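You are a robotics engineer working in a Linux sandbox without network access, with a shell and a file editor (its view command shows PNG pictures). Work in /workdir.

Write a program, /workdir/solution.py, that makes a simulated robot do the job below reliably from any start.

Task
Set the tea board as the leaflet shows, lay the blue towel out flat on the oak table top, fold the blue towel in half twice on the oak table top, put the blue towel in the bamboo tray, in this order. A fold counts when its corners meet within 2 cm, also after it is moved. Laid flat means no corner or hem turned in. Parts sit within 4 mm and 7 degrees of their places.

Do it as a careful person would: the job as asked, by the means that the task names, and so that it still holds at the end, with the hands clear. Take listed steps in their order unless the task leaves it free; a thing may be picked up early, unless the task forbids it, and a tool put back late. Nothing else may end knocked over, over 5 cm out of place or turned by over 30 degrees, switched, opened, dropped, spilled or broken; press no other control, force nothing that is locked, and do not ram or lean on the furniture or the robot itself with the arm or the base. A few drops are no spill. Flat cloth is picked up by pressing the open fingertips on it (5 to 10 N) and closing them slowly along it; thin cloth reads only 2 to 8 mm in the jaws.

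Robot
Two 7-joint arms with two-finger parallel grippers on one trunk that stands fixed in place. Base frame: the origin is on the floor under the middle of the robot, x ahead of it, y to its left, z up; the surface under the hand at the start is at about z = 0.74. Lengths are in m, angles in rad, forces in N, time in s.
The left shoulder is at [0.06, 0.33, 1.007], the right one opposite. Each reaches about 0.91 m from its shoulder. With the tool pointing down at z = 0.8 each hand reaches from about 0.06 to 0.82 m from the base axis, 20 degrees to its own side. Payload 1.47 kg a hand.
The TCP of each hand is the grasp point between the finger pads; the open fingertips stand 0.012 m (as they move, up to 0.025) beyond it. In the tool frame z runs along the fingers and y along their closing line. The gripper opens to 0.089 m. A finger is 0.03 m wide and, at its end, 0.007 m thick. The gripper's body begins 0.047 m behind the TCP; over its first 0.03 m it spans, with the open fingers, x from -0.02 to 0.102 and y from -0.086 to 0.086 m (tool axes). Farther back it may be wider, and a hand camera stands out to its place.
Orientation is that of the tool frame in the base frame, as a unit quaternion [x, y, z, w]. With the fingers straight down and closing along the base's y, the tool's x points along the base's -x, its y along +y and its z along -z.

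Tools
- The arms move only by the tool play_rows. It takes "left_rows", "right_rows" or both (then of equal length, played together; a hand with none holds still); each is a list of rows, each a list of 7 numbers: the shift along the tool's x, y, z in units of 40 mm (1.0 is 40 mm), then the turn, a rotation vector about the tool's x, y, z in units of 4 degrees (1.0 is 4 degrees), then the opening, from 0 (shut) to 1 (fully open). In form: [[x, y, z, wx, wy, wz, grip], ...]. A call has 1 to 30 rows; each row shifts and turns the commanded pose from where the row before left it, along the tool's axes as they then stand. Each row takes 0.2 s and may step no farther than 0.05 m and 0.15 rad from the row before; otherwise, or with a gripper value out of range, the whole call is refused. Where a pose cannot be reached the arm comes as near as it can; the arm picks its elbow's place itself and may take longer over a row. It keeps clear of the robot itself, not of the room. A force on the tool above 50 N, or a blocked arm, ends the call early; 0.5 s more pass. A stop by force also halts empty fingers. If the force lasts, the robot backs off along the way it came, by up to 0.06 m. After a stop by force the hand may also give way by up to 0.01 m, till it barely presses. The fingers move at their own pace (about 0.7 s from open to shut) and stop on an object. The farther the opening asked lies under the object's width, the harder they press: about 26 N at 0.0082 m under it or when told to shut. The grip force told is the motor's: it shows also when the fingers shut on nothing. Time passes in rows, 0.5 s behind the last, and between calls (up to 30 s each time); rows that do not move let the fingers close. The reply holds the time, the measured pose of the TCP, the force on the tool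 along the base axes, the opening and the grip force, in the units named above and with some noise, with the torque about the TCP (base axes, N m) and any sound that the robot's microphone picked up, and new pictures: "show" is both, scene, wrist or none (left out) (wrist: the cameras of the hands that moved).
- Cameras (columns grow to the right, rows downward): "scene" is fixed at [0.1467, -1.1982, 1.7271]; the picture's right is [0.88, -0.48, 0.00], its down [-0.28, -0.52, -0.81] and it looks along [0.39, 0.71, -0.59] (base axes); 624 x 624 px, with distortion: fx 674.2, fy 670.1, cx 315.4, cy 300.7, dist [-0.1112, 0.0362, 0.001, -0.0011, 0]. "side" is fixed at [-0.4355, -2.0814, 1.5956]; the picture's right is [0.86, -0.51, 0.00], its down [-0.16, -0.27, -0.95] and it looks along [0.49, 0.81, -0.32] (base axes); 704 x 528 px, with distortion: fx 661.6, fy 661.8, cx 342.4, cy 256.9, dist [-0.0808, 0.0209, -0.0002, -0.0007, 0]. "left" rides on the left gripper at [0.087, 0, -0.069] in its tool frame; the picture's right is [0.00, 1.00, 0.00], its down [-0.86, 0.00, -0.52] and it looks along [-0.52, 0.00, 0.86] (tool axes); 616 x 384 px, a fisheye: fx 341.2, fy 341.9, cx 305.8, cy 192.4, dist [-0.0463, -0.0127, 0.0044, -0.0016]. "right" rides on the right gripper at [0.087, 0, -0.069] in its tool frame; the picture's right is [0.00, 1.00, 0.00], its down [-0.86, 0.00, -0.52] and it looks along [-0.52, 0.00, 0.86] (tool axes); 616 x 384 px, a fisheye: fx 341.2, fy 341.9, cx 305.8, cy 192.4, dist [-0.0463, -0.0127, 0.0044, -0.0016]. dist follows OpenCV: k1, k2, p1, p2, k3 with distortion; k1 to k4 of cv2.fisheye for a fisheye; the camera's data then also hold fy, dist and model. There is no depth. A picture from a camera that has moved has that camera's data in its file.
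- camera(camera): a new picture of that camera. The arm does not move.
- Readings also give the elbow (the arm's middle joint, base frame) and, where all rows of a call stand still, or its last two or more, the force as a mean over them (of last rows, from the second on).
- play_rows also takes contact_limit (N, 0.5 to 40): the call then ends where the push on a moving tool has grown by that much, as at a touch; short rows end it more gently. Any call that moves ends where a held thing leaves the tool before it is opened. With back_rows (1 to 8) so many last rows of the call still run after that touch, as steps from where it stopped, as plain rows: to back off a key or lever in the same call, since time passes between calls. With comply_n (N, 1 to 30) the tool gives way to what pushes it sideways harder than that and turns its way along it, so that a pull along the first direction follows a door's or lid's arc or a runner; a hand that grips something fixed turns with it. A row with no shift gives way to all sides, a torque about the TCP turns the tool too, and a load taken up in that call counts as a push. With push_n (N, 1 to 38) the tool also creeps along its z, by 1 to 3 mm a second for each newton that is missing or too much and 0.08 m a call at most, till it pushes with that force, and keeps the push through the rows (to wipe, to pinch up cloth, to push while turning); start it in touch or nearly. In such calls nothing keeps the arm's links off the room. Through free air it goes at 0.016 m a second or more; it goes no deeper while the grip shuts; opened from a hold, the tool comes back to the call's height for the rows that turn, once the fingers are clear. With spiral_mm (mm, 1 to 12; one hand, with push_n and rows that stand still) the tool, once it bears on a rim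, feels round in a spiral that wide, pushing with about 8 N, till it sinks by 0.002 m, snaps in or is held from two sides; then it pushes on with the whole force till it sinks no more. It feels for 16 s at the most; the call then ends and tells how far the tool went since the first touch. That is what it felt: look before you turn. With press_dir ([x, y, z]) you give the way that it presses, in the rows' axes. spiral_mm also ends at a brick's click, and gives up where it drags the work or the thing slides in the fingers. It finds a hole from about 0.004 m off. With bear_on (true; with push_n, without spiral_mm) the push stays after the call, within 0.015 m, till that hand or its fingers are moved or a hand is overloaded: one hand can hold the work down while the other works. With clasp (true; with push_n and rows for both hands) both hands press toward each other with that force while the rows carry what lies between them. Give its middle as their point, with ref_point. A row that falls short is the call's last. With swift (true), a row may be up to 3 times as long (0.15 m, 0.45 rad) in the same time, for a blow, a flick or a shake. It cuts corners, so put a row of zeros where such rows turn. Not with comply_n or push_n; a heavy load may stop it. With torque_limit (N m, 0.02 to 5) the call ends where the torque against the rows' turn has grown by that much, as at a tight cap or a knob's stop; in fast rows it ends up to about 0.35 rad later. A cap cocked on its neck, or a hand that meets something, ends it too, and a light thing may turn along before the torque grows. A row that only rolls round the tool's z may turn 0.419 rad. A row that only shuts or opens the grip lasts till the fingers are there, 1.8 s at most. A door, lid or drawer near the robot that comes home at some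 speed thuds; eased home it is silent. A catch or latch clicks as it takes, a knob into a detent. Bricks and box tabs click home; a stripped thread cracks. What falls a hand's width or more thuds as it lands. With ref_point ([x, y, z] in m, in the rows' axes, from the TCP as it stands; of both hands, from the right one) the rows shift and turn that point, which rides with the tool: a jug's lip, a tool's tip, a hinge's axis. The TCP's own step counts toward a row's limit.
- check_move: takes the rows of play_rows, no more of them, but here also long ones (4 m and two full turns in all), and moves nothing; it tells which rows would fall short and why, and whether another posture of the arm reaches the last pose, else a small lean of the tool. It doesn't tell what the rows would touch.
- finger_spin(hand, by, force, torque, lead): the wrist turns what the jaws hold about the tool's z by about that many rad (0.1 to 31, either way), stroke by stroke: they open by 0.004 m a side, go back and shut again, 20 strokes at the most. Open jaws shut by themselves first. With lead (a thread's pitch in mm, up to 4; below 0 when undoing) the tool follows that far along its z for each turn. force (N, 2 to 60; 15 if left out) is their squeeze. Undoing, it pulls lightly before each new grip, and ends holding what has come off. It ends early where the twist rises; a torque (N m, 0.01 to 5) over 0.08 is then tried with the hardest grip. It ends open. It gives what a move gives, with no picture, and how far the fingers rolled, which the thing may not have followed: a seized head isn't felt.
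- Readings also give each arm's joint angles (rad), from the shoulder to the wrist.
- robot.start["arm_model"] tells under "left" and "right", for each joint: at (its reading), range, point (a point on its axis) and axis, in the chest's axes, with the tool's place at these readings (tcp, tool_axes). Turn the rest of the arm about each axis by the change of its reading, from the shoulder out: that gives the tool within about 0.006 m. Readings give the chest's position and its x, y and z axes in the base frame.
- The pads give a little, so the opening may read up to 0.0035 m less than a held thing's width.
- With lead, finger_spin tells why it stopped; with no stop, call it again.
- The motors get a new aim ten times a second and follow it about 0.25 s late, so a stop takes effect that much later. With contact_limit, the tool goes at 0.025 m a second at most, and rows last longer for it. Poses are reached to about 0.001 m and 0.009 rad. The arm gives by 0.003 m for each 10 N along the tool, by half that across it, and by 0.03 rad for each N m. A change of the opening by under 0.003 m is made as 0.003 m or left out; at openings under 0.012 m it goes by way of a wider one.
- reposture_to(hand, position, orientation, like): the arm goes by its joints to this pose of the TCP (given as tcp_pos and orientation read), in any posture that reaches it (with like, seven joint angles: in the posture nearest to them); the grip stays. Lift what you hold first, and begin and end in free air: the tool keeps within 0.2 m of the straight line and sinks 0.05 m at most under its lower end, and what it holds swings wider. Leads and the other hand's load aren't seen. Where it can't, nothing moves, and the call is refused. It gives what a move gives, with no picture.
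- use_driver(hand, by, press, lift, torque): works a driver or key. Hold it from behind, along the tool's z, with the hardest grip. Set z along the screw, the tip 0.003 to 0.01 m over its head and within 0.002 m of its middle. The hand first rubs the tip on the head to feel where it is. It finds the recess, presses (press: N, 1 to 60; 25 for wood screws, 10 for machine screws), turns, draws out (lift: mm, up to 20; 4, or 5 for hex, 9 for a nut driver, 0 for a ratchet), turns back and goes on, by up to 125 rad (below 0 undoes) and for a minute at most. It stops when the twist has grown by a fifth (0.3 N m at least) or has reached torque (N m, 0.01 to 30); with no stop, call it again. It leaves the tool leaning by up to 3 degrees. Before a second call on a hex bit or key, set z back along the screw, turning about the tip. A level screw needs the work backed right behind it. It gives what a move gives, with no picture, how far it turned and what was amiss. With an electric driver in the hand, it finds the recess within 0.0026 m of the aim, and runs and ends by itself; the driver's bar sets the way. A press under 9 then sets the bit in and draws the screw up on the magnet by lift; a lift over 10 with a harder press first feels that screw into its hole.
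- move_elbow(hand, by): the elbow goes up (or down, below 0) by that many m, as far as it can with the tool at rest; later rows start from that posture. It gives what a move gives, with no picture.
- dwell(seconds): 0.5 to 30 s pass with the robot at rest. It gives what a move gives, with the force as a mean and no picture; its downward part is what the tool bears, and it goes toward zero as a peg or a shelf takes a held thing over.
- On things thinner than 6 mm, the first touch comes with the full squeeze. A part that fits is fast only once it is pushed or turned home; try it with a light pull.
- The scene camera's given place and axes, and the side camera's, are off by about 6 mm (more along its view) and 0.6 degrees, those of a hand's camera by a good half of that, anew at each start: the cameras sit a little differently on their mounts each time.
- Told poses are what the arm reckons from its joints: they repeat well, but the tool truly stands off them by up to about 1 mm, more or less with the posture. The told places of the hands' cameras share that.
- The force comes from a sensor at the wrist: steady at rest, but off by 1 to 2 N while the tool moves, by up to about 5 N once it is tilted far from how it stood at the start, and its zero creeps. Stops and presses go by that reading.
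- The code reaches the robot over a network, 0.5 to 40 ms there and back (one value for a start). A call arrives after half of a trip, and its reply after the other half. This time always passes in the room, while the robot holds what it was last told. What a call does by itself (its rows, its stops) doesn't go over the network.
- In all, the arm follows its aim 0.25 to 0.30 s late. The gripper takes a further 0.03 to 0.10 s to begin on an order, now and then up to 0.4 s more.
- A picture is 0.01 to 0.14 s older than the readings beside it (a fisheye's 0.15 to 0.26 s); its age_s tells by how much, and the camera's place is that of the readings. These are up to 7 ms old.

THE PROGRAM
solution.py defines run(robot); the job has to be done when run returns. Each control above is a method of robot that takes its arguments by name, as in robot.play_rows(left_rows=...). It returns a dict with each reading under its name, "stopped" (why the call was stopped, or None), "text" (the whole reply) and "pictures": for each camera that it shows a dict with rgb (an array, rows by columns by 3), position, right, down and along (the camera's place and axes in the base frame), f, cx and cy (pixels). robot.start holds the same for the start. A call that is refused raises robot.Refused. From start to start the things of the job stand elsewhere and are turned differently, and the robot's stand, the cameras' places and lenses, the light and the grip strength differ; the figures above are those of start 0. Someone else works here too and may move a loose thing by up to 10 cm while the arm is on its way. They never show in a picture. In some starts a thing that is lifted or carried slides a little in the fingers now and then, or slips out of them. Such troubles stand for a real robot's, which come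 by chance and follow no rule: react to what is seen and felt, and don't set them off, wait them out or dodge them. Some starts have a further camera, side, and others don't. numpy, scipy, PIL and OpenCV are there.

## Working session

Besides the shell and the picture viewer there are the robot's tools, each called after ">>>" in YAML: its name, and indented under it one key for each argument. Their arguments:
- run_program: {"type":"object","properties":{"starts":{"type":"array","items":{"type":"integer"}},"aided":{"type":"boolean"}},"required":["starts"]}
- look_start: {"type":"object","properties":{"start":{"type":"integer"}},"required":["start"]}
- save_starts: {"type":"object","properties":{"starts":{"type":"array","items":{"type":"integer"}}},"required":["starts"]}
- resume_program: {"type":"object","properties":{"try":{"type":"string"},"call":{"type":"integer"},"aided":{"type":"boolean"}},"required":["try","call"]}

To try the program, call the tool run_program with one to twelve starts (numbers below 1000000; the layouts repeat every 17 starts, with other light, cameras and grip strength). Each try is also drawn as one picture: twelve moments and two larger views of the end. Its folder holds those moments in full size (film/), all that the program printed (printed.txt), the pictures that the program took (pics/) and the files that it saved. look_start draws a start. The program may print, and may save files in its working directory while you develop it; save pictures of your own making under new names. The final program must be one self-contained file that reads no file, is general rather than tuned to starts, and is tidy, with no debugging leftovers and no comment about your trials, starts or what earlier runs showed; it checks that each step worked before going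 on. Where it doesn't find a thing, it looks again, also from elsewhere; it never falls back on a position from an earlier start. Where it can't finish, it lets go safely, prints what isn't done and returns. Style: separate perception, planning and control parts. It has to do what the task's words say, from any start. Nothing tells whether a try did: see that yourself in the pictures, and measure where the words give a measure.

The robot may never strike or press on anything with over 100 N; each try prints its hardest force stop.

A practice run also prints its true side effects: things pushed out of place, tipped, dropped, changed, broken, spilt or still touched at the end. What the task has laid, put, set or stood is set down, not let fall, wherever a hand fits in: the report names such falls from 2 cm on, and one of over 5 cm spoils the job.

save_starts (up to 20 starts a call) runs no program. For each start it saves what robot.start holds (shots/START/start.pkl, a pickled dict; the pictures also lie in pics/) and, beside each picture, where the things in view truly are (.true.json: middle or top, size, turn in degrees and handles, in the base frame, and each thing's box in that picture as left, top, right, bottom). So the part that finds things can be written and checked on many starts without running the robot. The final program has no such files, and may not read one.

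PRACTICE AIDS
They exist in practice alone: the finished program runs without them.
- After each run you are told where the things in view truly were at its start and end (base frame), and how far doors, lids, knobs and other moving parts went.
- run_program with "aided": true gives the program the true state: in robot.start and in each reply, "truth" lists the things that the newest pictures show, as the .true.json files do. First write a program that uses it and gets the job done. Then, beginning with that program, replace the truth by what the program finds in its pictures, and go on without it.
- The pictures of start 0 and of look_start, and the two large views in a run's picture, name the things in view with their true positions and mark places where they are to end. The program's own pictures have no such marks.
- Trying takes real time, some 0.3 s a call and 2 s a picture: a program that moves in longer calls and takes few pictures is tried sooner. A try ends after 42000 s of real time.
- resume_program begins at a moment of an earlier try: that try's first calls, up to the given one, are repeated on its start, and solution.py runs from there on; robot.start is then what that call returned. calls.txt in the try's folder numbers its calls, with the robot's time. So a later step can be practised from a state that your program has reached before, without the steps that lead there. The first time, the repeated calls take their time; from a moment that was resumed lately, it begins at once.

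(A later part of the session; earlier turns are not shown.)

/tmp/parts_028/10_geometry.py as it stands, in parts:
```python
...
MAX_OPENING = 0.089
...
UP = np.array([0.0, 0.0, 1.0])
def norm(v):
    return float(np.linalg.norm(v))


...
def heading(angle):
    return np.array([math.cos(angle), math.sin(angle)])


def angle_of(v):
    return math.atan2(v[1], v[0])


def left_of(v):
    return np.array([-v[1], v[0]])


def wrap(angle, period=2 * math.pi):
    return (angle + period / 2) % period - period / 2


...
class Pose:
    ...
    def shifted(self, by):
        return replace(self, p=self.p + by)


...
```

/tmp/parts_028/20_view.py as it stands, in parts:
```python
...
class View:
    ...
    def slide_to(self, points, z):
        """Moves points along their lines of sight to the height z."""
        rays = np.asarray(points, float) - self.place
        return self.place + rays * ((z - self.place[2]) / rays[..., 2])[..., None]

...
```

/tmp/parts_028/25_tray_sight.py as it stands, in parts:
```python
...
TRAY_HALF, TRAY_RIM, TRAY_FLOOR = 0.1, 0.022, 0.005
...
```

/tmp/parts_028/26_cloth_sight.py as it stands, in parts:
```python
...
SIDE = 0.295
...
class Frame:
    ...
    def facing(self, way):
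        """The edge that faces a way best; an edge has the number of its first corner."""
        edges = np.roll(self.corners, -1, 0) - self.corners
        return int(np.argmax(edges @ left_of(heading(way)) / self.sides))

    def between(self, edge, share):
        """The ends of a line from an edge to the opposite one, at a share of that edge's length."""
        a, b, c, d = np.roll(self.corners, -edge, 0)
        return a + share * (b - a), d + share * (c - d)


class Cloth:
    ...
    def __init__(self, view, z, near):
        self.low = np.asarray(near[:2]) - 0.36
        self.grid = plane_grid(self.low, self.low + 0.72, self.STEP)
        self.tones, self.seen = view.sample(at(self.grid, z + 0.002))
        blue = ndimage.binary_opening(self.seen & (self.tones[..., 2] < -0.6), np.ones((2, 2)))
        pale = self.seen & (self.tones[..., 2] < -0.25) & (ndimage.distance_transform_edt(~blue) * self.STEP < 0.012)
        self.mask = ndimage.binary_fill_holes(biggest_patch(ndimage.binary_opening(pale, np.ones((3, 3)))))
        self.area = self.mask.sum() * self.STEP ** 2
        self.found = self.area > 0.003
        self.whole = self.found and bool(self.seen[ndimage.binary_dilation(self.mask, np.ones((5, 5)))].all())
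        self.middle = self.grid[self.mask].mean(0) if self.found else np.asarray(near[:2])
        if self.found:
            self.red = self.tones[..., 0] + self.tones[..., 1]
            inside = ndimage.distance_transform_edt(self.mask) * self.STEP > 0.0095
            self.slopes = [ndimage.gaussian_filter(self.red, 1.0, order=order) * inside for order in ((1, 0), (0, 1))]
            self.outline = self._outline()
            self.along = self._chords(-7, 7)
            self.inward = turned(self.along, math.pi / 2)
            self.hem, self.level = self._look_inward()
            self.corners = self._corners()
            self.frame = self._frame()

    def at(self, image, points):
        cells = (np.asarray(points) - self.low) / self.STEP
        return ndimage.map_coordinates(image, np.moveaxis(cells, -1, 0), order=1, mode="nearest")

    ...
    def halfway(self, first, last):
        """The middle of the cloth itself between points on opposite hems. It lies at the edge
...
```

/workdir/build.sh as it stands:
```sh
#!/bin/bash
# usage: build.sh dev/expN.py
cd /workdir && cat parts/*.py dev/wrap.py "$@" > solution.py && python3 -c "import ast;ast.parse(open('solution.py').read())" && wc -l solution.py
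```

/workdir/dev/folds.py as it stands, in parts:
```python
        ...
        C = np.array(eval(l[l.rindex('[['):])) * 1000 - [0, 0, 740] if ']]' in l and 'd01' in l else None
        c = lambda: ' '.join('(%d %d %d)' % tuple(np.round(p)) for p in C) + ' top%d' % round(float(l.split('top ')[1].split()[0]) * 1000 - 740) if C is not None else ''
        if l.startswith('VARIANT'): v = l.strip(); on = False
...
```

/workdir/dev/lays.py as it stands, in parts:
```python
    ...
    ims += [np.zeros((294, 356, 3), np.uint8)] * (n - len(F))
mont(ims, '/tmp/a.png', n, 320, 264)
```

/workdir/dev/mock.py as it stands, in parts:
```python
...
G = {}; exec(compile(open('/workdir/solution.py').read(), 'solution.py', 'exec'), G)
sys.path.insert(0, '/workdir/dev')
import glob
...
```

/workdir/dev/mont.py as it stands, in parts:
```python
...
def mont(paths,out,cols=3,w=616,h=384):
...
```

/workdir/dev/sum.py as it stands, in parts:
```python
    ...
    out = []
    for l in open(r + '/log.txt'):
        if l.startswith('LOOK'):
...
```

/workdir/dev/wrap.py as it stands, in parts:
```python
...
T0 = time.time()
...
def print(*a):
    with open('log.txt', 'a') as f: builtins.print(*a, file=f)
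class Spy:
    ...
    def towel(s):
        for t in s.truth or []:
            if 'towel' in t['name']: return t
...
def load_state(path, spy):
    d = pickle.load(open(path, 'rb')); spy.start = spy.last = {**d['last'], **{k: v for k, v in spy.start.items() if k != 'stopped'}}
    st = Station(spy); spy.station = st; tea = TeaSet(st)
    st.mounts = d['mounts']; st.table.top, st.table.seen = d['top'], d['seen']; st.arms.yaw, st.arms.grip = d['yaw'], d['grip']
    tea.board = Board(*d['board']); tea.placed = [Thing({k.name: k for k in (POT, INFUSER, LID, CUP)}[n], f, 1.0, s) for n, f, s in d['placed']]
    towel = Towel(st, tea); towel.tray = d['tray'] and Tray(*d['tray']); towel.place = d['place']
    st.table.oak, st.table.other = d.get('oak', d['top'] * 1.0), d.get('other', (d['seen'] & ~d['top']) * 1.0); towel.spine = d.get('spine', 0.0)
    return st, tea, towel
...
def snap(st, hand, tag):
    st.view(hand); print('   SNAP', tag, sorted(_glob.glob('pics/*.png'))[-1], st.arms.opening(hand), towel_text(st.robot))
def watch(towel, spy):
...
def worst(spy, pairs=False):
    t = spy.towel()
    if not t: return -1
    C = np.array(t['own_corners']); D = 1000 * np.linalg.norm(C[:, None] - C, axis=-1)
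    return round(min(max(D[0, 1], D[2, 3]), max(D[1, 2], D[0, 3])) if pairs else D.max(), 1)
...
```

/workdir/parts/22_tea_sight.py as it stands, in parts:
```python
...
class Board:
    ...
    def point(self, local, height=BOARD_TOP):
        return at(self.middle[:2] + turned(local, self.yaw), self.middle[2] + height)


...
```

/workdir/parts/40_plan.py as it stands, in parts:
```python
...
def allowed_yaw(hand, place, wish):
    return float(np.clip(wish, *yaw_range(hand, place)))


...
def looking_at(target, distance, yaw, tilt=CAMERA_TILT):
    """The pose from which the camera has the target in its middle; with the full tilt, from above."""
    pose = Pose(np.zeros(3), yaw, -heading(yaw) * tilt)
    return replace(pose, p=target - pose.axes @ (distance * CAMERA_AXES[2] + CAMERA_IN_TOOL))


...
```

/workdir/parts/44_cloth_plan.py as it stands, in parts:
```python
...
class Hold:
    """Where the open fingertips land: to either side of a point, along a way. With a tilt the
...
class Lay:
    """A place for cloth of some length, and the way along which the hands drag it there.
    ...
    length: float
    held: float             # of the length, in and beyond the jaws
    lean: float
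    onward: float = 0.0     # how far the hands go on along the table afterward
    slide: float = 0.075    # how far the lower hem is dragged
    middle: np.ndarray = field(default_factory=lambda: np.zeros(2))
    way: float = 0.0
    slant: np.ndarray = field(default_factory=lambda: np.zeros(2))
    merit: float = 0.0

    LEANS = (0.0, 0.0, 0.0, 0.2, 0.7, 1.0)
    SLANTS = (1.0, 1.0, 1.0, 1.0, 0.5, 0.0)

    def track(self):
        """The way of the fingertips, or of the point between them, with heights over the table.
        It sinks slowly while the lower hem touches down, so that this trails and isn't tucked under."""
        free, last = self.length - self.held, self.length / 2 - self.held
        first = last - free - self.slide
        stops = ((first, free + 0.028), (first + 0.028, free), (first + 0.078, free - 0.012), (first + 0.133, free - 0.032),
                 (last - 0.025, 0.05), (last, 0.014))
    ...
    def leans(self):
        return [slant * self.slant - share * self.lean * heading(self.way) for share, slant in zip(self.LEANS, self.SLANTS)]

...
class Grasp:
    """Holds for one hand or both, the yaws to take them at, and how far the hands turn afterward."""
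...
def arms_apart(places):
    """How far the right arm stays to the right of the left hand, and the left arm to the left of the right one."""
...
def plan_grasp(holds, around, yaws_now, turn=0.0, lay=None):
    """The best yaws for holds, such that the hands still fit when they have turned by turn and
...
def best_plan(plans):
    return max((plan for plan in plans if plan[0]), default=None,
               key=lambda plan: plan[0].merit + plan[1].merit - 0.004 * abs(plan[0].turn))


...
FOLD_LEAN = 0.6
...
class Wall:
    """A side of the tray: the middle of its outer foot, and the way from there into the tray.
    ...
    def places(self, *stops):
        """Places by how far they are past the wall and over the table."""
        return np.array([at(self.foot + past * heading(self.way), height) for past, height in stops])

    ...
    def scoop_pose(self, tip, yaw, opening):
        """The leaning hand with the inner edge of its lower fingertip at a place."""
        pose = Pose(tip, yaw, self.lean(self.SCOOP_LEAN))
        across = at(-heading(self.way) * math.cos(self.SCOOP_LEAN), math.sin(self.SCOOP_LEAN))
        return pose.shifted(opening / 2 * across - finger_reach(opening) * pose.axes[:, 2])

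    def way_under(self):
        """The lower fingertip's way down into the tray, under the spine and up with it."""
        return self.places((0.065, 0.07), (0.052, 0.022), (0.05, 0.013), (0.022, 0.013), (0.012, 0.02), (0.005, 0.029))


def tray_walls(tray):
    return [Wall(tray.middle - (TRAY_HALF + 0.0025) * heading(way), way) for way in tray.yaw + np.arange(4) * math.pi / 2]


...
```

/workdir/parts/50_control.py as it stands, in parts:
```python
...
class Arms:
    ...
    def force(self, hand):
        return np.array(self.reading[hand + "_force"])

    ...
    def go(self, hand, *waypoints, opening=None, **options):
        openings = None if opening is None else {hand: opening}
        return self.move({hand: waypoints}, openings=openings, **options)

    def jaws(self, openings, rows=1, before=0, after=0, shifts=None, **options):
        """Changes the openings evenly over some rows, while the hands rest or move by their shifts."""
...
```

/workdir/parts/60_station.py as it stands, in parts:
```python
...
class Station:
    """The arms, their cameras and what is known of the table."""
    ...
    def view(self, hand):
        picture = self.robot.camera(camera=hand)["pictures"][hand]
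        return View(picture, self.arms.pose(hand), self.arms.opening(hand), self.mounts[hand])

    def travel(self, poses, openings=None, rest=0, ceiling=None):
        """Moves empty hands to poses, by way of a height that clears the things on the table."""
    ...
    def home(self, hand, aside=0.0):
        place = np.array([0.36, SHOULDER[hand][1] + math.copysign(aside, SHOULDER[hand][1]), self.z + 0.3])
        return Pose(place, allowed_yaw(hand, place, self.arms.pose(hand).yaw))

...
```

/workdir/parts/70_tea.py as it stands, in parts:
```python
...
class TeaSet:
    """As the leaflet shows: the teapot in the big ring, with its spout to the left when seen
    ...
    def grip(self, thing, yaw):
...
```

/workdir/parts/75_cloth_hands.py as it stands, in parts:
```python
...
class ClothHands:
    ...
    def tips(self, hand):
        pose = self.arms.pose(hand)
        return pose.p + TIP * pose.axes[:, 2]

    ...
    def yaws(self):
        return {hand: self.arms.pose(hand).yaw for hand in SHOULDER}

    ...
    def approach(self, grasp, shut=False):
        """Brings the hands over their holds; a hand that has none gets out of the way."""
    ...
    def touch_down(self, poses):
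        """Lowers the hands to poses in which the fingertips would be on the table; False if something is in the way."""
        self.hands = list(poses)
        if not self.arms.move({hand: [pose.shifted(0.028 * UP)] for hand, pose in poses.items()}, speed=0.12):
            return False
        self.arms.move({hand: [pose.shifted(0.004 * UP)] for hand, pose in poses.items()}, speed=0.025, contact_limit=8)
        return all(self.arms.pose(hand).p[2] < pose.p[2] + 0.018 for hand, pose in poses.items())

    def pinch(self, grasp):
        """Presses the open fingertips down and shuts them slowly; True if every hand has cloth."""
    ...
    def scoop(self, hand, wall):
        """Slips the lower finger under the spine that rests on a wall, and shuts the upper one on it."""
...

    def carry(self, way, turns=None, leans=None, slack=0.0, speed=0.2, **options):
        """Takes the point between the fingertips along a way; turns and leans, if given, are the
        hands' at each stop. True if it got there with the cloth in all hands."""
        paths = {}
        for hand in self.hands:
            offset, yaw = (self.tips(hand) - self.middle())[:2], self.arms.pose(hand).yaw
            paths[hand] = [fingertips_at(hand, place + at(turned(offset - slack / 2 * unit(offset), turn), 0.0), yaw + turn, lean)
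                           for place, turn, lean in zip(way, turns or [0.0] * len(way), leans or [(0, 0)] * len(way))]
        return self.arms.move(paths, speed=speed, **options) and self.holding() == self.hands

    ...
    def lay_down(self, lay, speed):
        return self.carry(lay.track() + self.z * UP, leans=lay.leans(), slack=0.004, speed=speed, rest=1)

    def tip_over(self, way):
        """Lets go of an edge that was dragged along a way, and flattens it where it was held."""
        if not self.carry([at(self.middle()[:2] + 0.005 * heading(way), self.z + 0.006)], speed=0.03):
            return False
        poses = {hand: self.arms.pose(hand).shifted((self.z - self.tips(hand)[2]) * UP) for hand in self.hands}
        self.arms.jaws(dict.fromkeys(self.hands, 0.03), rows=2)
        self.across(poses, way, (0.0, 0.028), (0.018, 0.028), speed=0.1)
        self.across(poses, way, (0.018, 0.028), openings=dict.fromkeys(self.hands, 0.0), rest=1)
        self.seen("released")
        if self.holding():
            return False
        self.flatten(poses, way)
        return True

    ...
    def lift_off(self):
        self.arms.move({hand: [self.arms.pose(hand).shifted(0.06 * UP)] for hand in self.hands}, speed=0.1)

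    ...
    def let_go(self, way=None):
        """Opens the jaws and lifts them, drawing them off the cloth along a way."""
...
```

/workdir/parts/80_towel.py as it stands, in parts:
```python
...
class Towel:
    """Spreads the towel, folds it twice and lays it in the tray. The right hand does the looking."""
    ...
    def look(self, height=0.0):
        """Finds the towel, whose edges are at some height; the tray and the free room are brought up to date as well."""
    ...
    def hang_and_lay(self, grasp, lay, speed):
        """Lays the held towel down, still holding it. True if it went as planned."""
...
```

```bash
cd /workdir; python3 - <<'E'
import re
p='parts/26_cloth_sight.py'; s=open(p).read()
s=s.replace("""        self.low = np.asarray(near[:2]) - 0.36
""","""        self.view, self.low = view, np.asarray(near[:2]) - 0.36
""")
open(p,'w').write(s)
p='parts/75_cloth_hands.py'; s=open(p).read()
s=s.replace('''    def carry(self, way, turns=None, leans=None, slack=0.0, speed=0.2, **options):
        """Takes the point between the fingertips along a way; turns and leans, if given, are the
        hands' at each stop. True if it got there with the cloth in all hands."""
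        paths = {}
        for hand in self.hands:
            offset, yaw = (self.tips(hand) - self.middle())[:2], self.arms.pose(hand).yaw
''','''    def carry(self, way, turns=None, leans=None, slack=0.0, speed=0.2, over_rim=None, **options):
        """Takes the point between the fingertips along a way; turns and leans, if given, are the
        hands' at each stop. True if it got there with the cloth in all hands."""
        paths, low = {}, way
        for hand in self.hands:
            offset, yaw = (self.tips(hand) - self.middle())[:2], self.arms.pose(hand).yaw
            way = at(low, np.maximum(np.array(low)[:, 2], self.z + TRAY_RIM + 0.014)) if hand == over_rim else low
''')
s=s.replace("leans=lay.leans(), slack=0.004, speed=speed, rest=1)","leans=lay.leans(), slack=0.004, speed=speed, over_rim=lay.over_rim, rest=1)")
open(p,'w').write(s)
p='parts/44_cloth_plan.py'; s=open(p).read()
s=s.replace("""    merit: float = 0.0

    LEANS""","""    merit: float = 0.0
    over_rim: str = None    # the hand whose end of the cloth comes to rest on the tray's rim

    LEANS""")
open(p,'w').write(s)
E
cat > dev/exp24.py <<'E'
RUN = int(os.getcwd().split('/')[-1].split('_')[0]) if os.getcwd().split('/')[-1][:3].isdigit() else 0
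class RimLay(Lay):
    LEANS = (0.0, 0.0, 0.0, 0.0, 0.0, 0.2, 0.7, 1.0)
    SLANTS = (0.0,) * 8
    def track(self):
        free, last = self.length - self.held, self.length / 2 - self.held
        first = last - free - self.slide
        stops = ((first, free + 0.045), (first + 0.02, free + 0.022), (first + 0.055, free + 0.009), (first + 0.085, free), (first + 0.12, free - 0.013),
                 (first + 0.147, free - 0.034), (last - 0.022, 0.05), (last, 0.014))
        return np.array([at(self.middle + ahead * heading(self.way), height) for ahead, height in stops])
def side_view(towel, point, out, tag, hand='right', distance=0.3, tilt=0.0):
    st = towel.station; yaw0 = wrap(out + math.pi)
    for k in (0, -1, 1):
        pose = looking_at(at(point, towel.z + 0.02), distance, yaw0 + 2 * math.pi * k, tilt)
        if allowed_yaw(hand, pose.p, pose.yaw) == pose.yaw:
            st.travel({hand: pose}, {hand: MAX_OPENING}, rest=2, ceiling=0.15); return snap(st, hand, tag)
def trial(towel, spy, v):
    st, H, A, z = towel.station, towel.hands, towel.arms, towel.z
    towel.look(); cloth = towel.cloth
    wall = max(tray_walls(towel.tray), key=lambda w: heading(w.way)[1]); out = heading(wall.way - math.pi / 2)
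    middle = wall.foot + (v['over'] - SIDE / 2) * heading(wall.way) + v['shift'] * out
    if v['sense'] > 0: lay = RimLay(SIDE / 2, 0.028, FOLD_LEAN, middle=middle, way=wall.way - math.pi / 2, over_rim='left')
    else: lay = Lay(SIDE / 2, 0.028, v['lean'], middle=middle, way=wall.way + math.pi / 2, over_rim='left')
    plans = []
    for edge in (0, 1):
        lines = [cloth.frame.between(edge, share) for share in (0.085, 0.915)]
        right, left = sorted((Hold(cloth.halfway(a, b), angle_of(b - a), 0.044) for a, b in lines), key=lambda hold: hold.point[1])
        if arms_apart({"left": left.point, "right": right.point}) > 0.13:
            turn = wrap(angle_of(lay.across()) - angle_of(left.point - right.point))
            plans.append((plan_grasp({"right": right, "left": left}, towel.around, H.yaws(), turn, replace(lay, lean=0.0)), lay))
    grasp, lay = best_plan(plans); print('PLAN', grasp, lay, wall)
    H.approach(grasp); H.pinch(grasp)
    towel.hang_and_lay(grasp, lay, 0.11); snap(st, 'left', 'laid')
    H.let_go(lay.way); towel.place = lay.middle; towel.look(0.002); snap(st, 'right', 'look')
    print('FOLD1', worst(spy, True))
    cloth = towel.cloth; F = cloth.frame; e = F.facing(wall.way); C = np.roll(F.corners, -e, 0)
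    near = cloth.view.slide_to(at(C[:2], z + 0.004), z + 0.027)[:, :2].mean(0); far = C[2:].mean(0)
    way = angle_of(near - far); over = (near - wall.foot) @ heading(wall.way)
    print('STRIP', near, far, 'length', norm(near - far), 'way', math.degrees(way), 'over', over)
    across = left_of(heading(way)); spine_side = np.sign(across @ heading(lay.way)) * across
    end = Wall(near - over * heading(way) + v['aside'] * spine_side, way); far = far + v['aside'] * spine_side; hand = 'left'; yaw = way + math.pi / 2
    pose = end.scoop_pose(end.way_under()[0] + z * UP, yaw, end.SCOOP_OPENING)
    st.travel({hand: pose, 'right': st.home('right', H.ASIDE)}, {hand: end.SCOOP_OPENING}, rest=1, ceiling=0.15); snap(st, hand, 'over')
    H.scoop(hand, end); snap(st, hand, 'scooped')
    held = over - 0.005
    stops = ((0.225, 0.065, 0.55), (0.19, 0.1, 0.25), (0.14, 0.115, -0.1), (0.085, 0.105, -0.45), (0.035, 0.07, -0.65), (0.007, 0.035, -0.7), (0.0, 0.016, -0.7))
    way3 = np.array([at(far + (held + u) * heading(way), z + h) for u, h, _ in stops]); leans = [-l * heading(way) for _, _, l in stops]
    for a, b, tag in ((0, 3, 'up'), (3, 5, 'across'), (5, 7, 'down')):
        H.carry(way3[a:b], leans=leans[a:b], speed=0.1, rest=1); snap(st, hand, tag); snap(st, 'right', tag + 'R')
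    H.let_go(way + math.pi); snap(st, hand, 'released')
    towel.place = far + SIDE / 4 * heading(way); towel.look(0.004); snap(st, 'right', 'look'); print('FOLD2', worst(spy))
    # press the loop
    far = far - v['aside'] * spine_side
    press = Hold(far + 0.133 * heading(way), way + math.pi / 2, 0.08)
    g = plan_grasp({hand: press}, towel.around, H.yaws()); H.approach(g); snap(st, hand, 'abovepress')
    pose = press.pose(g.yaws[hand], z); H.hands = [hand]
    A.go(hand, pose.shifted(0.003 * UP), speed=0.025, contact_limit=6); snap(st, hand, 'pressing'); H.lift_off(); snap(st, hand, 'pressed')
    towel.look(0.004); snap(st, 'right', 'look'); print('PRESSED', worst(spy))
    cloth = towel.cloth; F = cloth.frame; e = F.facing(way); C = np.roll(F.corners, -e, 0); nose = C[:2].mean(0); way = angle_of(nose - C[2:].mean(0))
    hold = Hold(nose + v['paside'] * spine_side - (v['inset'] + v['open'] / 2) * heading(way), way + math.pi, v['open'], v['tilt'], v['push'])
    g = plan_grasp({hand: hold}, towel.around, H.yaws()); H.approach(g); snap(st, hand, 'abovenose')
    H.touch_down({hand: hold.pose(g.yaws[hand], z)}); snap(st, hand, 'touched')
    A.jaws({hand: 0.0}, rows=round(hold.opening / 0.005), before=6, after=1, push_n=hold.push, shifts={hand: at(-v['pinned'] * (hold.opening - 0.008) / 2 * heading(way), 0.0)}); snap(st, hand, 'pinched')
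    A.jaws({hand: 0.0}, rows=3, after=1, shifts={hand: 0.0004 * hold.push * UP})
    held = 0.005; t = H.middle()[:2]
    pts = np.vstack([at(t + 0.01 * heading(way), 0.03), wall.places((-0.03, 0.06), (0.02, 0.065), (TRAY_HALF + 0.005 + SIDE / 4 - 0.05, 0.05), (TRAY_HALF + 0.005 + SIDE / 4 - 0.025, TRAY_FLOOR + 0.012))]) + z * UP
    H.carry(pts[:3], speed=0.08, rest=1); snap(st, hand, 'overwall')
    H.carry(pts[3:], speed=0.08, rest=1); snap(st, hand, 'in')
    H.let_go(); towel.place = towel.tray.middle; towel.look(0.009); snap(st, 'right', 'look'); print('STOWED', worst(spy))
VARIANTS = [dict(over=0.03, shift=0.025, sense=1, aside=0.0, paside=0.02, inset=0.009, open=0.04, tilt=0.0, push=22, pinned=1.0)]
def run(robot):
    spy = Spy(robot)
    if 'mock' in os.getcwd():
        st = Station(spy); spy.station = st; tea = TeaSet(st); MOCK_TEA(tea); towel = Towel(st, tea)
    else: st, tea, towel = load_state('/workdir/runs/033_start1574/state/151.pkl', spy)
    spy.cloth = True; watch(towel, spy)
    try:
        v = VARIANTS[(RUN - 34) % len(VARIANTS)]; print('VARIANT', v)
        trial(towel, spy, v)
    except Exception as e:
        print(traceback.format_exc()); builtins.print('FAILED', repr(e))
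    print('real', time.time() - T0)
E
./build.sh dev/exp24.py; STAGE=3 timeout 100 python3 dev/mock.py 10 | cut -c1-200 | tail -50; grep -n "^15[0-2] " runs/033_start1574/calls.txt | cut -c1-150
```

```text
2509 solution.py
FAILED TypeError('cannot unpack non-iterable NoneType object')
VARIANT {'over': 0.03, 'shift': 0.025, 'sense': 1, 'aside': 0.0, 'paside': 0.02, 'inset': 0.009, 'open': 0.04, 'tilt': 0.0, 'push': 22, 'pinned': 1.0}
LOOK call 2 t 5 real 1 area 0.99 whole 1 open 1 flat 1 sides [293 293 291 292] gaps [1 2 1 1] rag 2 |
Traceback (most recent call last):
  File "solution.py", line 2506, in run
    trial(towel, spy, v)
    ~~~~~^^^^^^^^^^^^^^^
  File "solution.py", line 2458, in trial
    grasp, lay = best_plan(plans); print('PLAN', grasp, lay, wall)
    ^^^^^^^^^^
TypeError: cannot unpack non-iterable NoneType object

real 0.6529691219329834

150:150 250.8 s play_rows
151:151 250.8 s camera
152:152 253.8 s play_rows
```

```bash
cd /workdir; sed -i 's/H.yaws(), turn, replace(lay, lean=0.0)), lay))/H.yaws(), turn), lay))/' dev/exp24.py; ./build.sh dev/exp24.py; STAGE=3 timeout 100 python3 dev/mock.py 10 | cut -c1-420 | grep -v SNAP | tail -40
```

```text
2509 solution.py
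FAILED AttributeError("'NoneType' object has no attribute 'holds'")
VARIANT {'over': 0.03, 'shift': 0.025, 'sense': 1, 'aside': 0.0, 'paside': 0.02, 'inset': 0.009, 'open': 0.04, 'tilt': 0.0, 'push': 22, 'pinned': 1.0}
LOOK call 2 t 5 real 1 area 0.99 whole 1 open 1 flat 1 sides [293 293 291 292] gaps [1 2 1 1] rag 2 |
PLAN Grasp(holds={'right': Hold(point=array([ 0.3947, -0.0216]), way=0.005564590582120343, opening=0.044, tilt=0.0, push=7.0), 'left': Hold(point=array([0.3948, 0.2207]),
    pinch True {'right': 0.002, 'left': 0.002} call 7
    hang True lay [0.405 0.14 ] way 0 merit 0.000 slide 0.075
    lay_down True
LOOK call 15 t 35 real 1 area 0.50 whole 1 open 0 flat 0 sides [291 146 291 146] gaps [2 2 1 1] rag 1 |
FOLD1 0.0
STRIP [0.4018 0.274 ] [ 0.4043 -0.0056] length 0.2796189243951805 way 90.51236386342532 over 0.016500636787911138
    scoop True {'left': 0.002} call 21
LOOK call 36 t 58 real 3 area 0.49 whole 1 open 0 flat 0 sides [291 146 289 146] gaps [2 1 2 2] rag 3 |
FOLD2 292.0
LOOK call 45 t 70 real 4 area 0.49 whole 1 open 0 flat 0 sides [290 145 290 145] gaps [1 1 2 2] rag 1 |
PRESSED 292.0
Traceback (most recent call last):
  File "solution.py", line 2506, in run
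    trial(towel, spy, v)
    ~~~~~^^^^^^^^^^^^^^^
  File "solution.py", line 2488, in trial
    g = plan_grasp({hand: hold}, towel.around, H.yaws()); H.approach(g); snap(st, hand, 'abovenose')
                                                          ~~~~~~~~~~^^^
  File "solution.py", line 1932, in approach
    poses = {hand: hold.pose(grasp.yaws[hand], self.z).shifted(0.07 * UP) for hand, hold in grasp.holds.items()}
                                                                                            ^^^^^^^^^^^
AttributeError: 'NoneType' object has no attribute 'holds'

real 3.7503650188446045
```

```bash
cd /workdir; python3 - <<'E'
p='dev/exp24.py'; s=open(p).read()
s=s.replace("; snap(st, 'right', tag + 'R')","")
s=s.replace("g = plan_grasp({hand: hold}, towel.around, H.yaws());","g = Grasp({hand: hold}, {hand: way + math.pi / 2}, 0, 0);")
s=s.replace("g = plan_grasp({hand: press}, towel.around, H.yaws());","g = Grasp({hand: press}, {hand: way}, 0, 0);")
open(p,'w').write(s)
E
./build.sh dev/exp24.py; STAGE=3 timeout 100 python3 dev/mock.py 10 | cut -c1-220 | grep -v SNAP | tail -4
```

```text
2509 solution.py
LOOK call 61 t 94 real 4 area 0.24 whole 1 open 0 flat 0 sides [144 144 144 144] gaps [1 2 2 2] rag 1 |
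STOWED 0.0
real 4.267607927322388
```

>>> resume_program:
  try: "033_start1574"
  call: 151
  aided: true

```text
start 1574: the program ran to its end; ended at 349 s after 60 calls; force stops 0; side effects: none; picture: runs/034_start1574/film.png
truly, at the start (base frame, m): tea board middle [0.555, -0.304, 0.748], turned -86.0 degrees; clay teapot middle [0.37, -0.434, 0.772], turned 88.0 degrees; tea infuser middle [0.328, -0.306, 0.759], turned -113.0 degrees; teapot lid middle [0.319, 0.04, 0.756], turned 77.0 degrees; tea cup middle [0.302, -0.123, 0.76], turned -64.0 degrees; tea cup middle [0.528, -0.071, 0.76], turned 135.0 degrees; tea cup middle [0.282, -0.202, 0.76], turned -83.0 degrees; tea cup middle [0.388, -0.216, 0.76], turned -105.0 degrees; blue towel middle [0.456, 0.087, 0.758], its own corners [[0.495, 0.136, 0.748], [0.493, 0.02, 0.741], [0.335, 0.015, 0.751], [0.443, 0.21, 0.741]], 34% lying open; oak table top top [0.565, 0.01, 0.74], turned -90.0 degrees; cloth tray top [0.38, 0.36, 0.745], turned -90.0 degrees; bamboo tray middle [0.38, 0.36, 0.751], turned -90.0 degrees; tea set leaflet middle [0.765, -0.234, 0.873], turned -92.0 degrees
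truly, at the end (base frame, m): tea board middle [0.554, -0.304, 0.748], turned -87.0 degrees; clay teapot middle [0.55, -0.235, 0.784], turned -88.0 degrees; tea infuser middle [0.552, -0.235, 0.799], turned -116.0 degrees; teapot lid middle [0.552, -0.234, 0.827], turned 76.0 degrees; tea cup middle [0.52, -0.328, 0.772], turned -74.0 degrees; tea cup middle [0.591, -0.323, 0.772], turned 136.0 degrees; tea cup middle [0.524, -0.394, 0.772], turned -83.0 degrees; tea cup middle [0.596, -0.388, 0.772], turned -106.0 degrees; blue towel middle [0.368, 0.347, 0.751], its own corners [[0.293, 0.305, 0.756], [0.318, 0.26, 0.765], [0.315, 0.255, 0.768], [0.331, 0.27, 0.769]], 28% lying open; oak table top top [0.565, 0.01, 0.74], turned -90.0 degrees; cloth tray top [0.38, 0.36, 0.745], turned -90.0 degrees; bamboo tray middle [0.38, 0.36, 0.751], turned -90.0 degrees
```

```bash
cd /workdir; cat > dev/snaps.py <<'E'
"""snaps.py RUN_startS [tags]: compact log and montage of all SNAP pictures"""
import sys, os, re, cv2, numpy as np
sys.path.insert(0, '/workdir/dev'); from mont import mont
r = '/workdir/runs/' + sys.argv[1]; want = sys.argv[2].split(',') if len(sys.argv) > 2 else None; ims = []
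for l in open(r + '/log.txt'):
    l = l.rstrip()
    C = np.array(eval(l[l.rindex('[['):l.rindex(']]') + 2])) * 1000 - [0, 0, 740] if l.endswith(']]') else None
    if l.startswith('   SNAP'):
        w = l.split()
        if want and w[1] not in want: continue
        print('%-10s %5s top %s' % (w[1], w[3] if len(w) > 3 else '', w[7] if len(w) > 7 else ''), ' '.join('(%d %d %d)' % tuple(np.round(c)) for c in C) if C is not None else '')
        im = (255 * (cv2.imread(r + '/' + w[2]) / 255.) ** 0.75).astype(np.uint8); cv2.putText(im, w[1], (3, 20), 0, .7, (0, 255, 255), 2); ims.append(im)
    elif not l.startswith(('    ', 'PLAN')) and not want: print(l.split('| open')[0][:170])
mont(ims, '/tmp/a.png', int(os.environ.get('COLS', 4)), int(os.environ.get('W', 462)), int(os.environ.get('H', 288)))
E
python3 dev/snaps.py 034_start1574
```

```text
VARIANT {'over': 0.03, 'shift': 0.025, 'sense': 1, 'aside': 0.0, 'paside': 0.02, 'inset': 0.009, 'open': 0.04, 'tilt': 0.0, 'push': 22, 'pinned': 1.0}
LOOK call 2 t 252 real 1097 area 1.01 whole 1 open 1 flat 1 sides [297 291 291 297] gaps [1 4 2 3] rag 7 
laid       0.0023 top 0.788 (321 283 14) (328 1 1) (324 -5 1) (320 280 20)
LOOK call 15 t 284 real 1370 area 0.51 whole 1 open 0 flat 0 sides [296 146 299 150] gaps [5 5 1 2] rag 4 
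look       0.0888 top 0.767 (324 283 14) (329 1 1) (324 -5 1) (322 280 20)
FOLD1 7.8
STRIP [0.3944 0.2815] [ 0.395  -0.0041] length 0.28556709949608894 way 90.12460217660895 over 0.022634871682492615
over       0.0595 top 0.767 (324 283 14) (329 1 1) (324 -5 1) (322 280 20)
scooped    0.0029 top 0.784 (331 280 34) (329 1 1) (324 -5 1) (330 275 37)
up         0.0029 top 0.867 (330 147 124) (329 1 1) (324 -5 1) (332 137 119)
across     0.0029 top 0.820 (333 28 63) (329 1 1) (324 -5 1) (339 26 52)
down       0.0029 top 0.767 (329 5 27) (329 1 1) (324 -5 1) (330 5 19)
released    0.03 top 0.756 (327 2 13) (329 0 1) (323 -6 1) (329 2 8)
LOOK call 33 t 310 real 1571 area 0.26 whole 1 open 0 flat 0 sides [148 150 144 150] gaps [3 2 2 2] rag 4 
look       0.0888 top 0.756 (327 2 13) (329 0 1) (323 -6 1) (329 2 8)
FOLD2 15.0
abovepress 0.0796 top 0.756 (327 2 13) (329 0 1) (323 -6 1) (329 2 8)
pressing    0.08 top 0.754 (328 3 14) (330 0 1) (325 -6 1) (330 2 7)
pressed    0.0796 top 0.755 (328 3 14) (330 0 1) (325 -6 1) (330 3 8)
LOOK call 42 t 322 real 1632 area 0.26 whole 1 open 0 flat 0 sides [151 145 149 147] gaps [6 0 3 2] rag 4 
look       0.0888 top 0.755 (328 3 14) (330 0 1) (325 -6 1) (330 3 8)
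PRESSED 16.1
abovenose  0.0396 top 0.755 (328 3 14) (330 0 1) (325 -6 1) (330 3 8)
touched     0.04 top 0.755 (328 3 14) (330 0 1) (325 -6 1) (330 2 7)
pinched    0.0068 top 0.762 (330 1 12) (331 -9 1) (325 -15 1) (331 -6 11)
overwall   0.002 top 0.818 (297 188 12) (318 145 1) (314 138 1) (328 152 14)
in         0.002 top 0.776 (294 306 16) (318 260 25) (315 255 28) (331 270 29)
LOOK call 59 t 348 real 1836 area 0.28 whole 1 open 0 flat 0 sides [170 152 157 148] gaps [11  7  4  1] rag 7 
look       0.0888 top 0.773 (293 305 16) (318 260 25) (315 255 28) (331 270 29)
STOWED 55.9
real 1838.0104196071625
```

View /tmp/a.png

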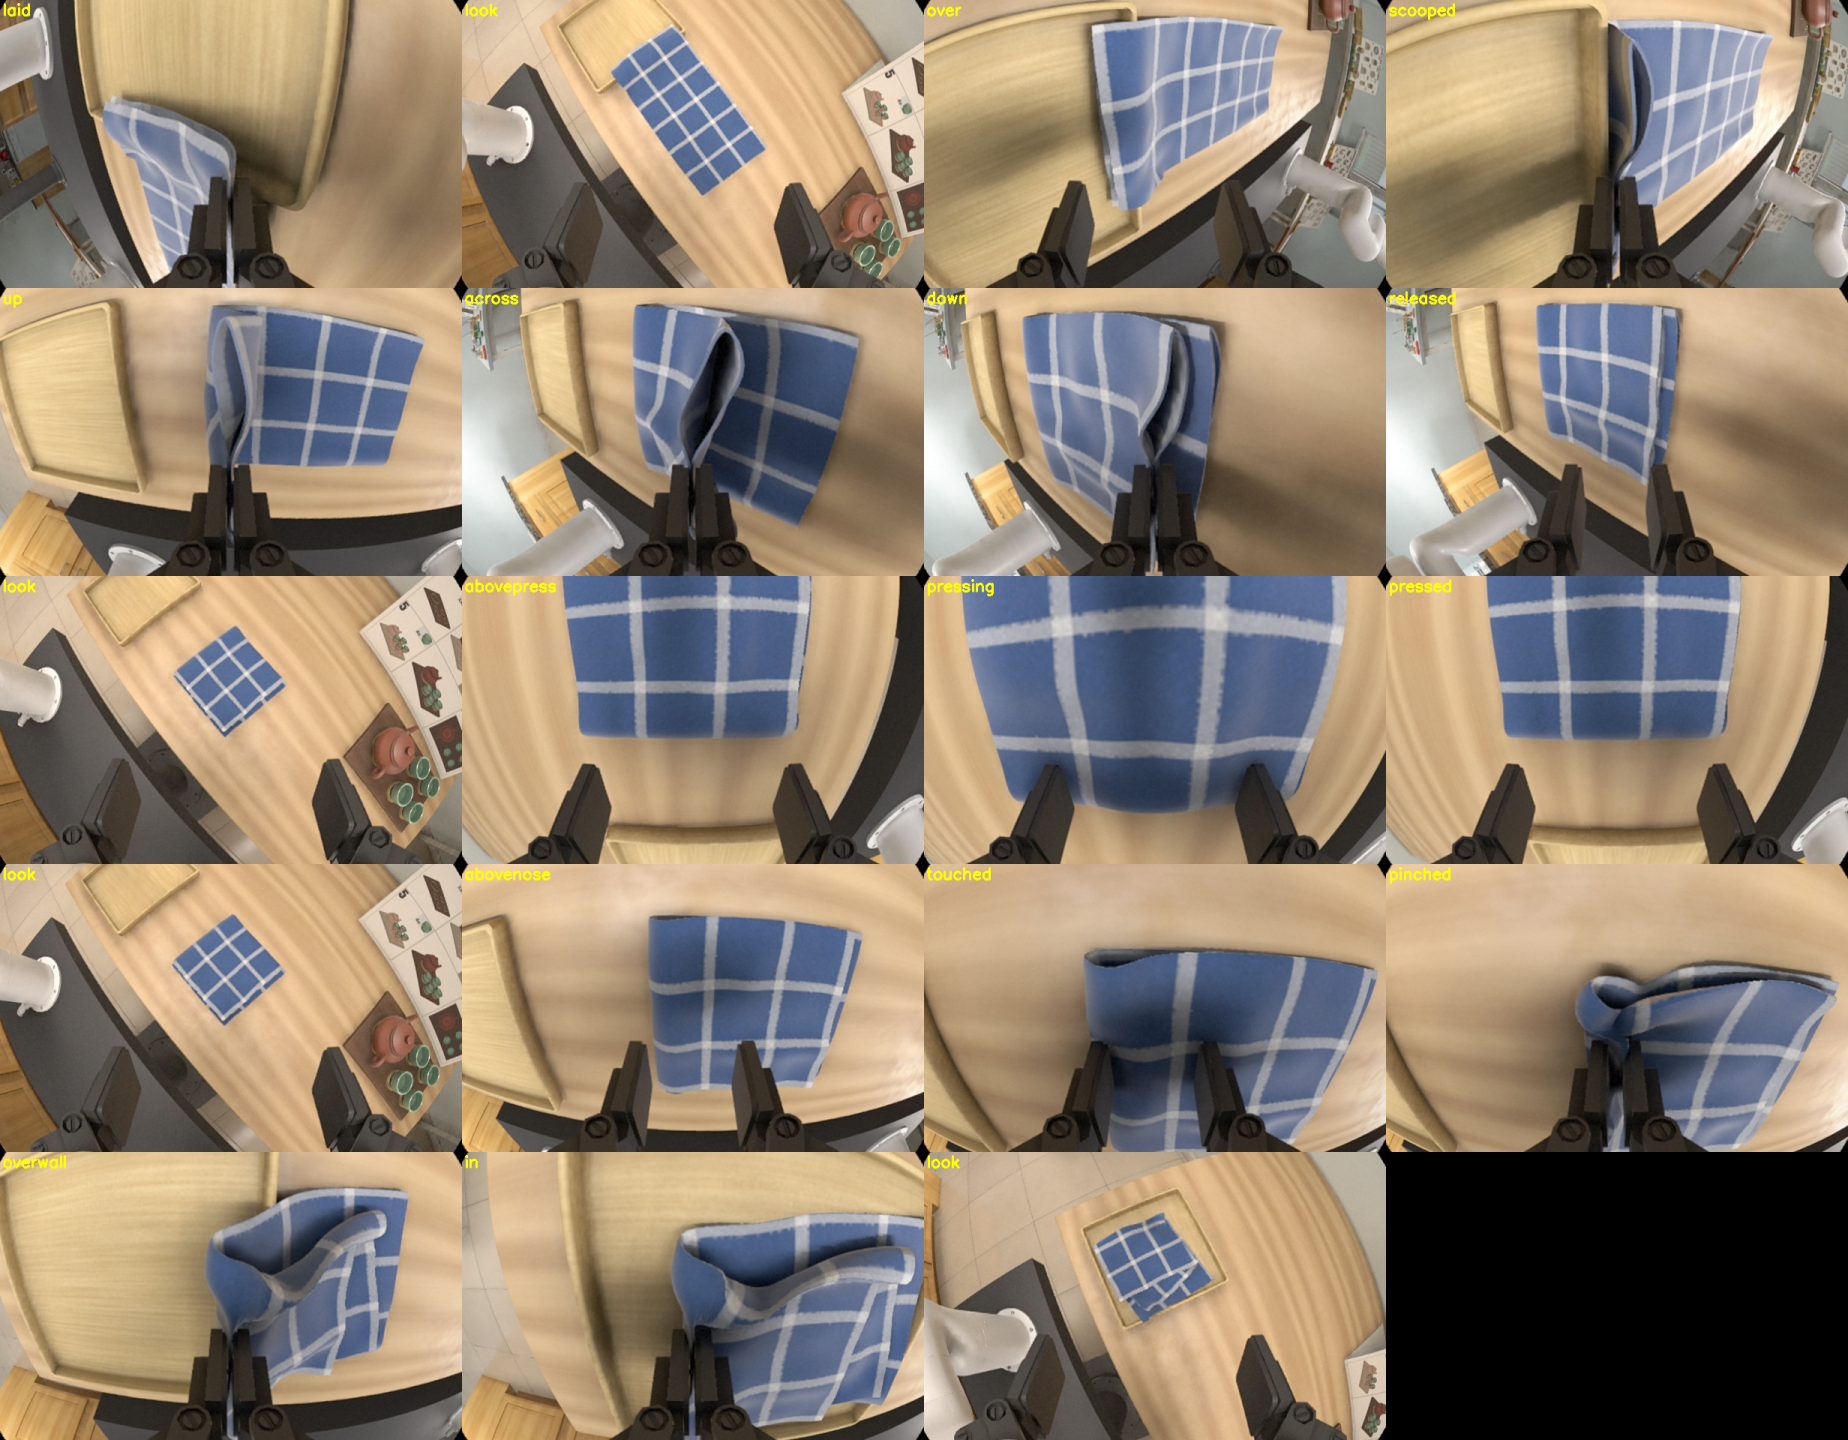

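```bash
cd /workdir; sed -n 183,186p runs/034_start1574/calls.txt; grep -n "^3[2-4] " runs/034_start1574/trace.txt | cut -c1-120; grep "^5[0-4] " runs/034_start1574/trace.txt | cut -c1-260
cat > dev/exp25.py <<'E'
RUN = int(os.getcwd().split('/')[-1].split('_')[0]) if os.getcwd().split('/')[-1][:3].isdigit() else 0
def trial(towel, spy, v):
    st, H, A, z = towel.station, towel.hands, towel.arms, towel.z
    towel.look(0.006); cloth = towel.cloth; hand = 'left'
    wall = max(tray_walls(towel.tray), key=lambda w: heading(w.way)[1]); way = wall.way; spine_side = heading(wall.way - math.pi / 2)
    F = cloth.frame; e = F.facing(way); C = np.roll(F.corners, -e, 0); nose = C[:2].mean(0); way = angle_of(nose - C[2:].mean(0)); print('NOSE', nose, way)
    opening = v['depth'] + v['gap']
    hold = Hold(nose + v['aside'] * spine_side - (v['depth'] - opening / 2) * heading(way), way + math.pi, opening, v['thick'] / (opening + 0.007), v['push'])
    g = Grasp({hand: hold}, {hand: way + math.pi / 2}, 0, 0); H.approach(g)
    def feel(tag): print('   FEEL', tag, A.force(hand), A.reading[hand + '_moment'], H.tips(hand) - z * UP, A.pose(hand).lean, A.opening(hand))
    feel('free')
    H.touch_down({hand: hold.pose(g.yaws[hand], z + v['thick'] / 2)}); feel('touch')
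    A.jaws({hand: opening}, rows=1, after=7, push_n=hold.push); feel('pushed'); snap(st, hand, 'touched')
    for to in (opening - 0.014, opening - 0.028, 0.0):
        now = A.grip[hand] * MAX_OPENING
        A.jaws({hand: to}, rows=max(3, round((now - to) / 0.005)), before=1, after=2, push_n=hold.push, shifts={hand: at(-v['pinned'] * (now - max(to, 0.008)) / 2 * heading(way), 0.0)}); feel('closing'); snap(st, hand, 'closing')
    A.jaws({hand: 0.0}, rows=3, after=1, shifts={hand: 0.0004 * hold.push * UP})
    t = H.middle()[:2]
    pts = np.vstack([at(t + 0.01 * heading(way), 0.03), wall.places((-0.03, 0.06), (0.02, 0.065), (TRAY_HALF + 0.005 + SIDE / 4 - 0.045, 0.05), (TRAY_HALF + 0.005 + SIDE / 4 - 0.015, TRAY_FLOOR + 0.012))]) + z * UP
    H.carry(pts[:3], speed=0.08, rest=1); snap(st, hand, 'overwall')
    H.carry(pts[3:], speed=0.08, rest=1); snap(st, hand, 'in')
    H.let_go(); snap(st, hand, 'released'); print('STOWED', worst(spy))
VARIANTS = {35: dict(depth=0.042, gap=0.007, aside=0.0, thick=0.0048, push=14, pinned=1.0)}
def run(robot):
    spy = Spy(robot)
    if 'mock' in os.getcwd():
        st = Station(spy); spy.station = st; tea = TeaSet(st); MOCK_TEA(tea); towel = Towel(st, tea)
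    else: st, tea, towel = load_state('/workdir/runs/034_start1574/state/33.pkl', spy)
    spy.cloth = True; watch(towel, spy)
    try:
        v = VARIANTS.get(RUN, VARIANTS[35]); print('VARIANT', v)
        trial(towel, spy, v)
    except Exception as e:
        print(traceback.format_exc()); builtins.print('FAILED', repr(e))
    print('real', time.time() - T0)
E
./build.sh dev/exp25.py; STAGE=3 timeout 100 python3 dev/mock.py 10 | cut -c1-220 | grep -v SNAP | tail -4
```

```text
183 309.5 s play_rows
184 309.6 s camera
185 310.1 s camera
186 313.5 s play_rows
53:32 t=309.5 real=1569 view_of/travel/_call  | l [0.3597, 0.4501, 1.0211] F[-0.5, -0.1, 0.5] op0.0300 M[0.01, -0.08, -0
55:33 camera pics/218_right.png look/view_of/view
56:34 camera pics/219_right.png trial/snap/view
50 camera pics/236_left.png trial/snap/view
51 t=334.1 real=1723 trial/jaws/_call  | l [0.418, 0.1014, 0.7701] F[1.2, 1.3, 6.7] op0.0020 M[0.05, -0.05, -0.01] ff28 q 0.5 0.2 0.1 2.4 -0.0 0.5 0.6
52 t=337.7 real=1767 trial/carry/_call  | l [0.3772, 0.2789, 0.8273] F[-0.1, -0.2, 0.6] op0.0020 M[0.01, -0.02, 0.0] ff28 q 0.3 -0.2 -0.1 2.7 -0.0 0.6 0.2
53 camera pics/240_left.png trial/snap/view
54 t=340.6 real=1807 trial/carry/_call  | l [0.3776, 0.4126, 0.7822] F[-0.4, -0.5, 1.4] op0.0020 M[0.01, -0.05, -0.01] ff28 q 0.1 -0.1 -0.4 2.8 -0.1 0.5 -0.2
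2462 solution.py
IndexError: list index out of range

real 1.0937910079956055
```

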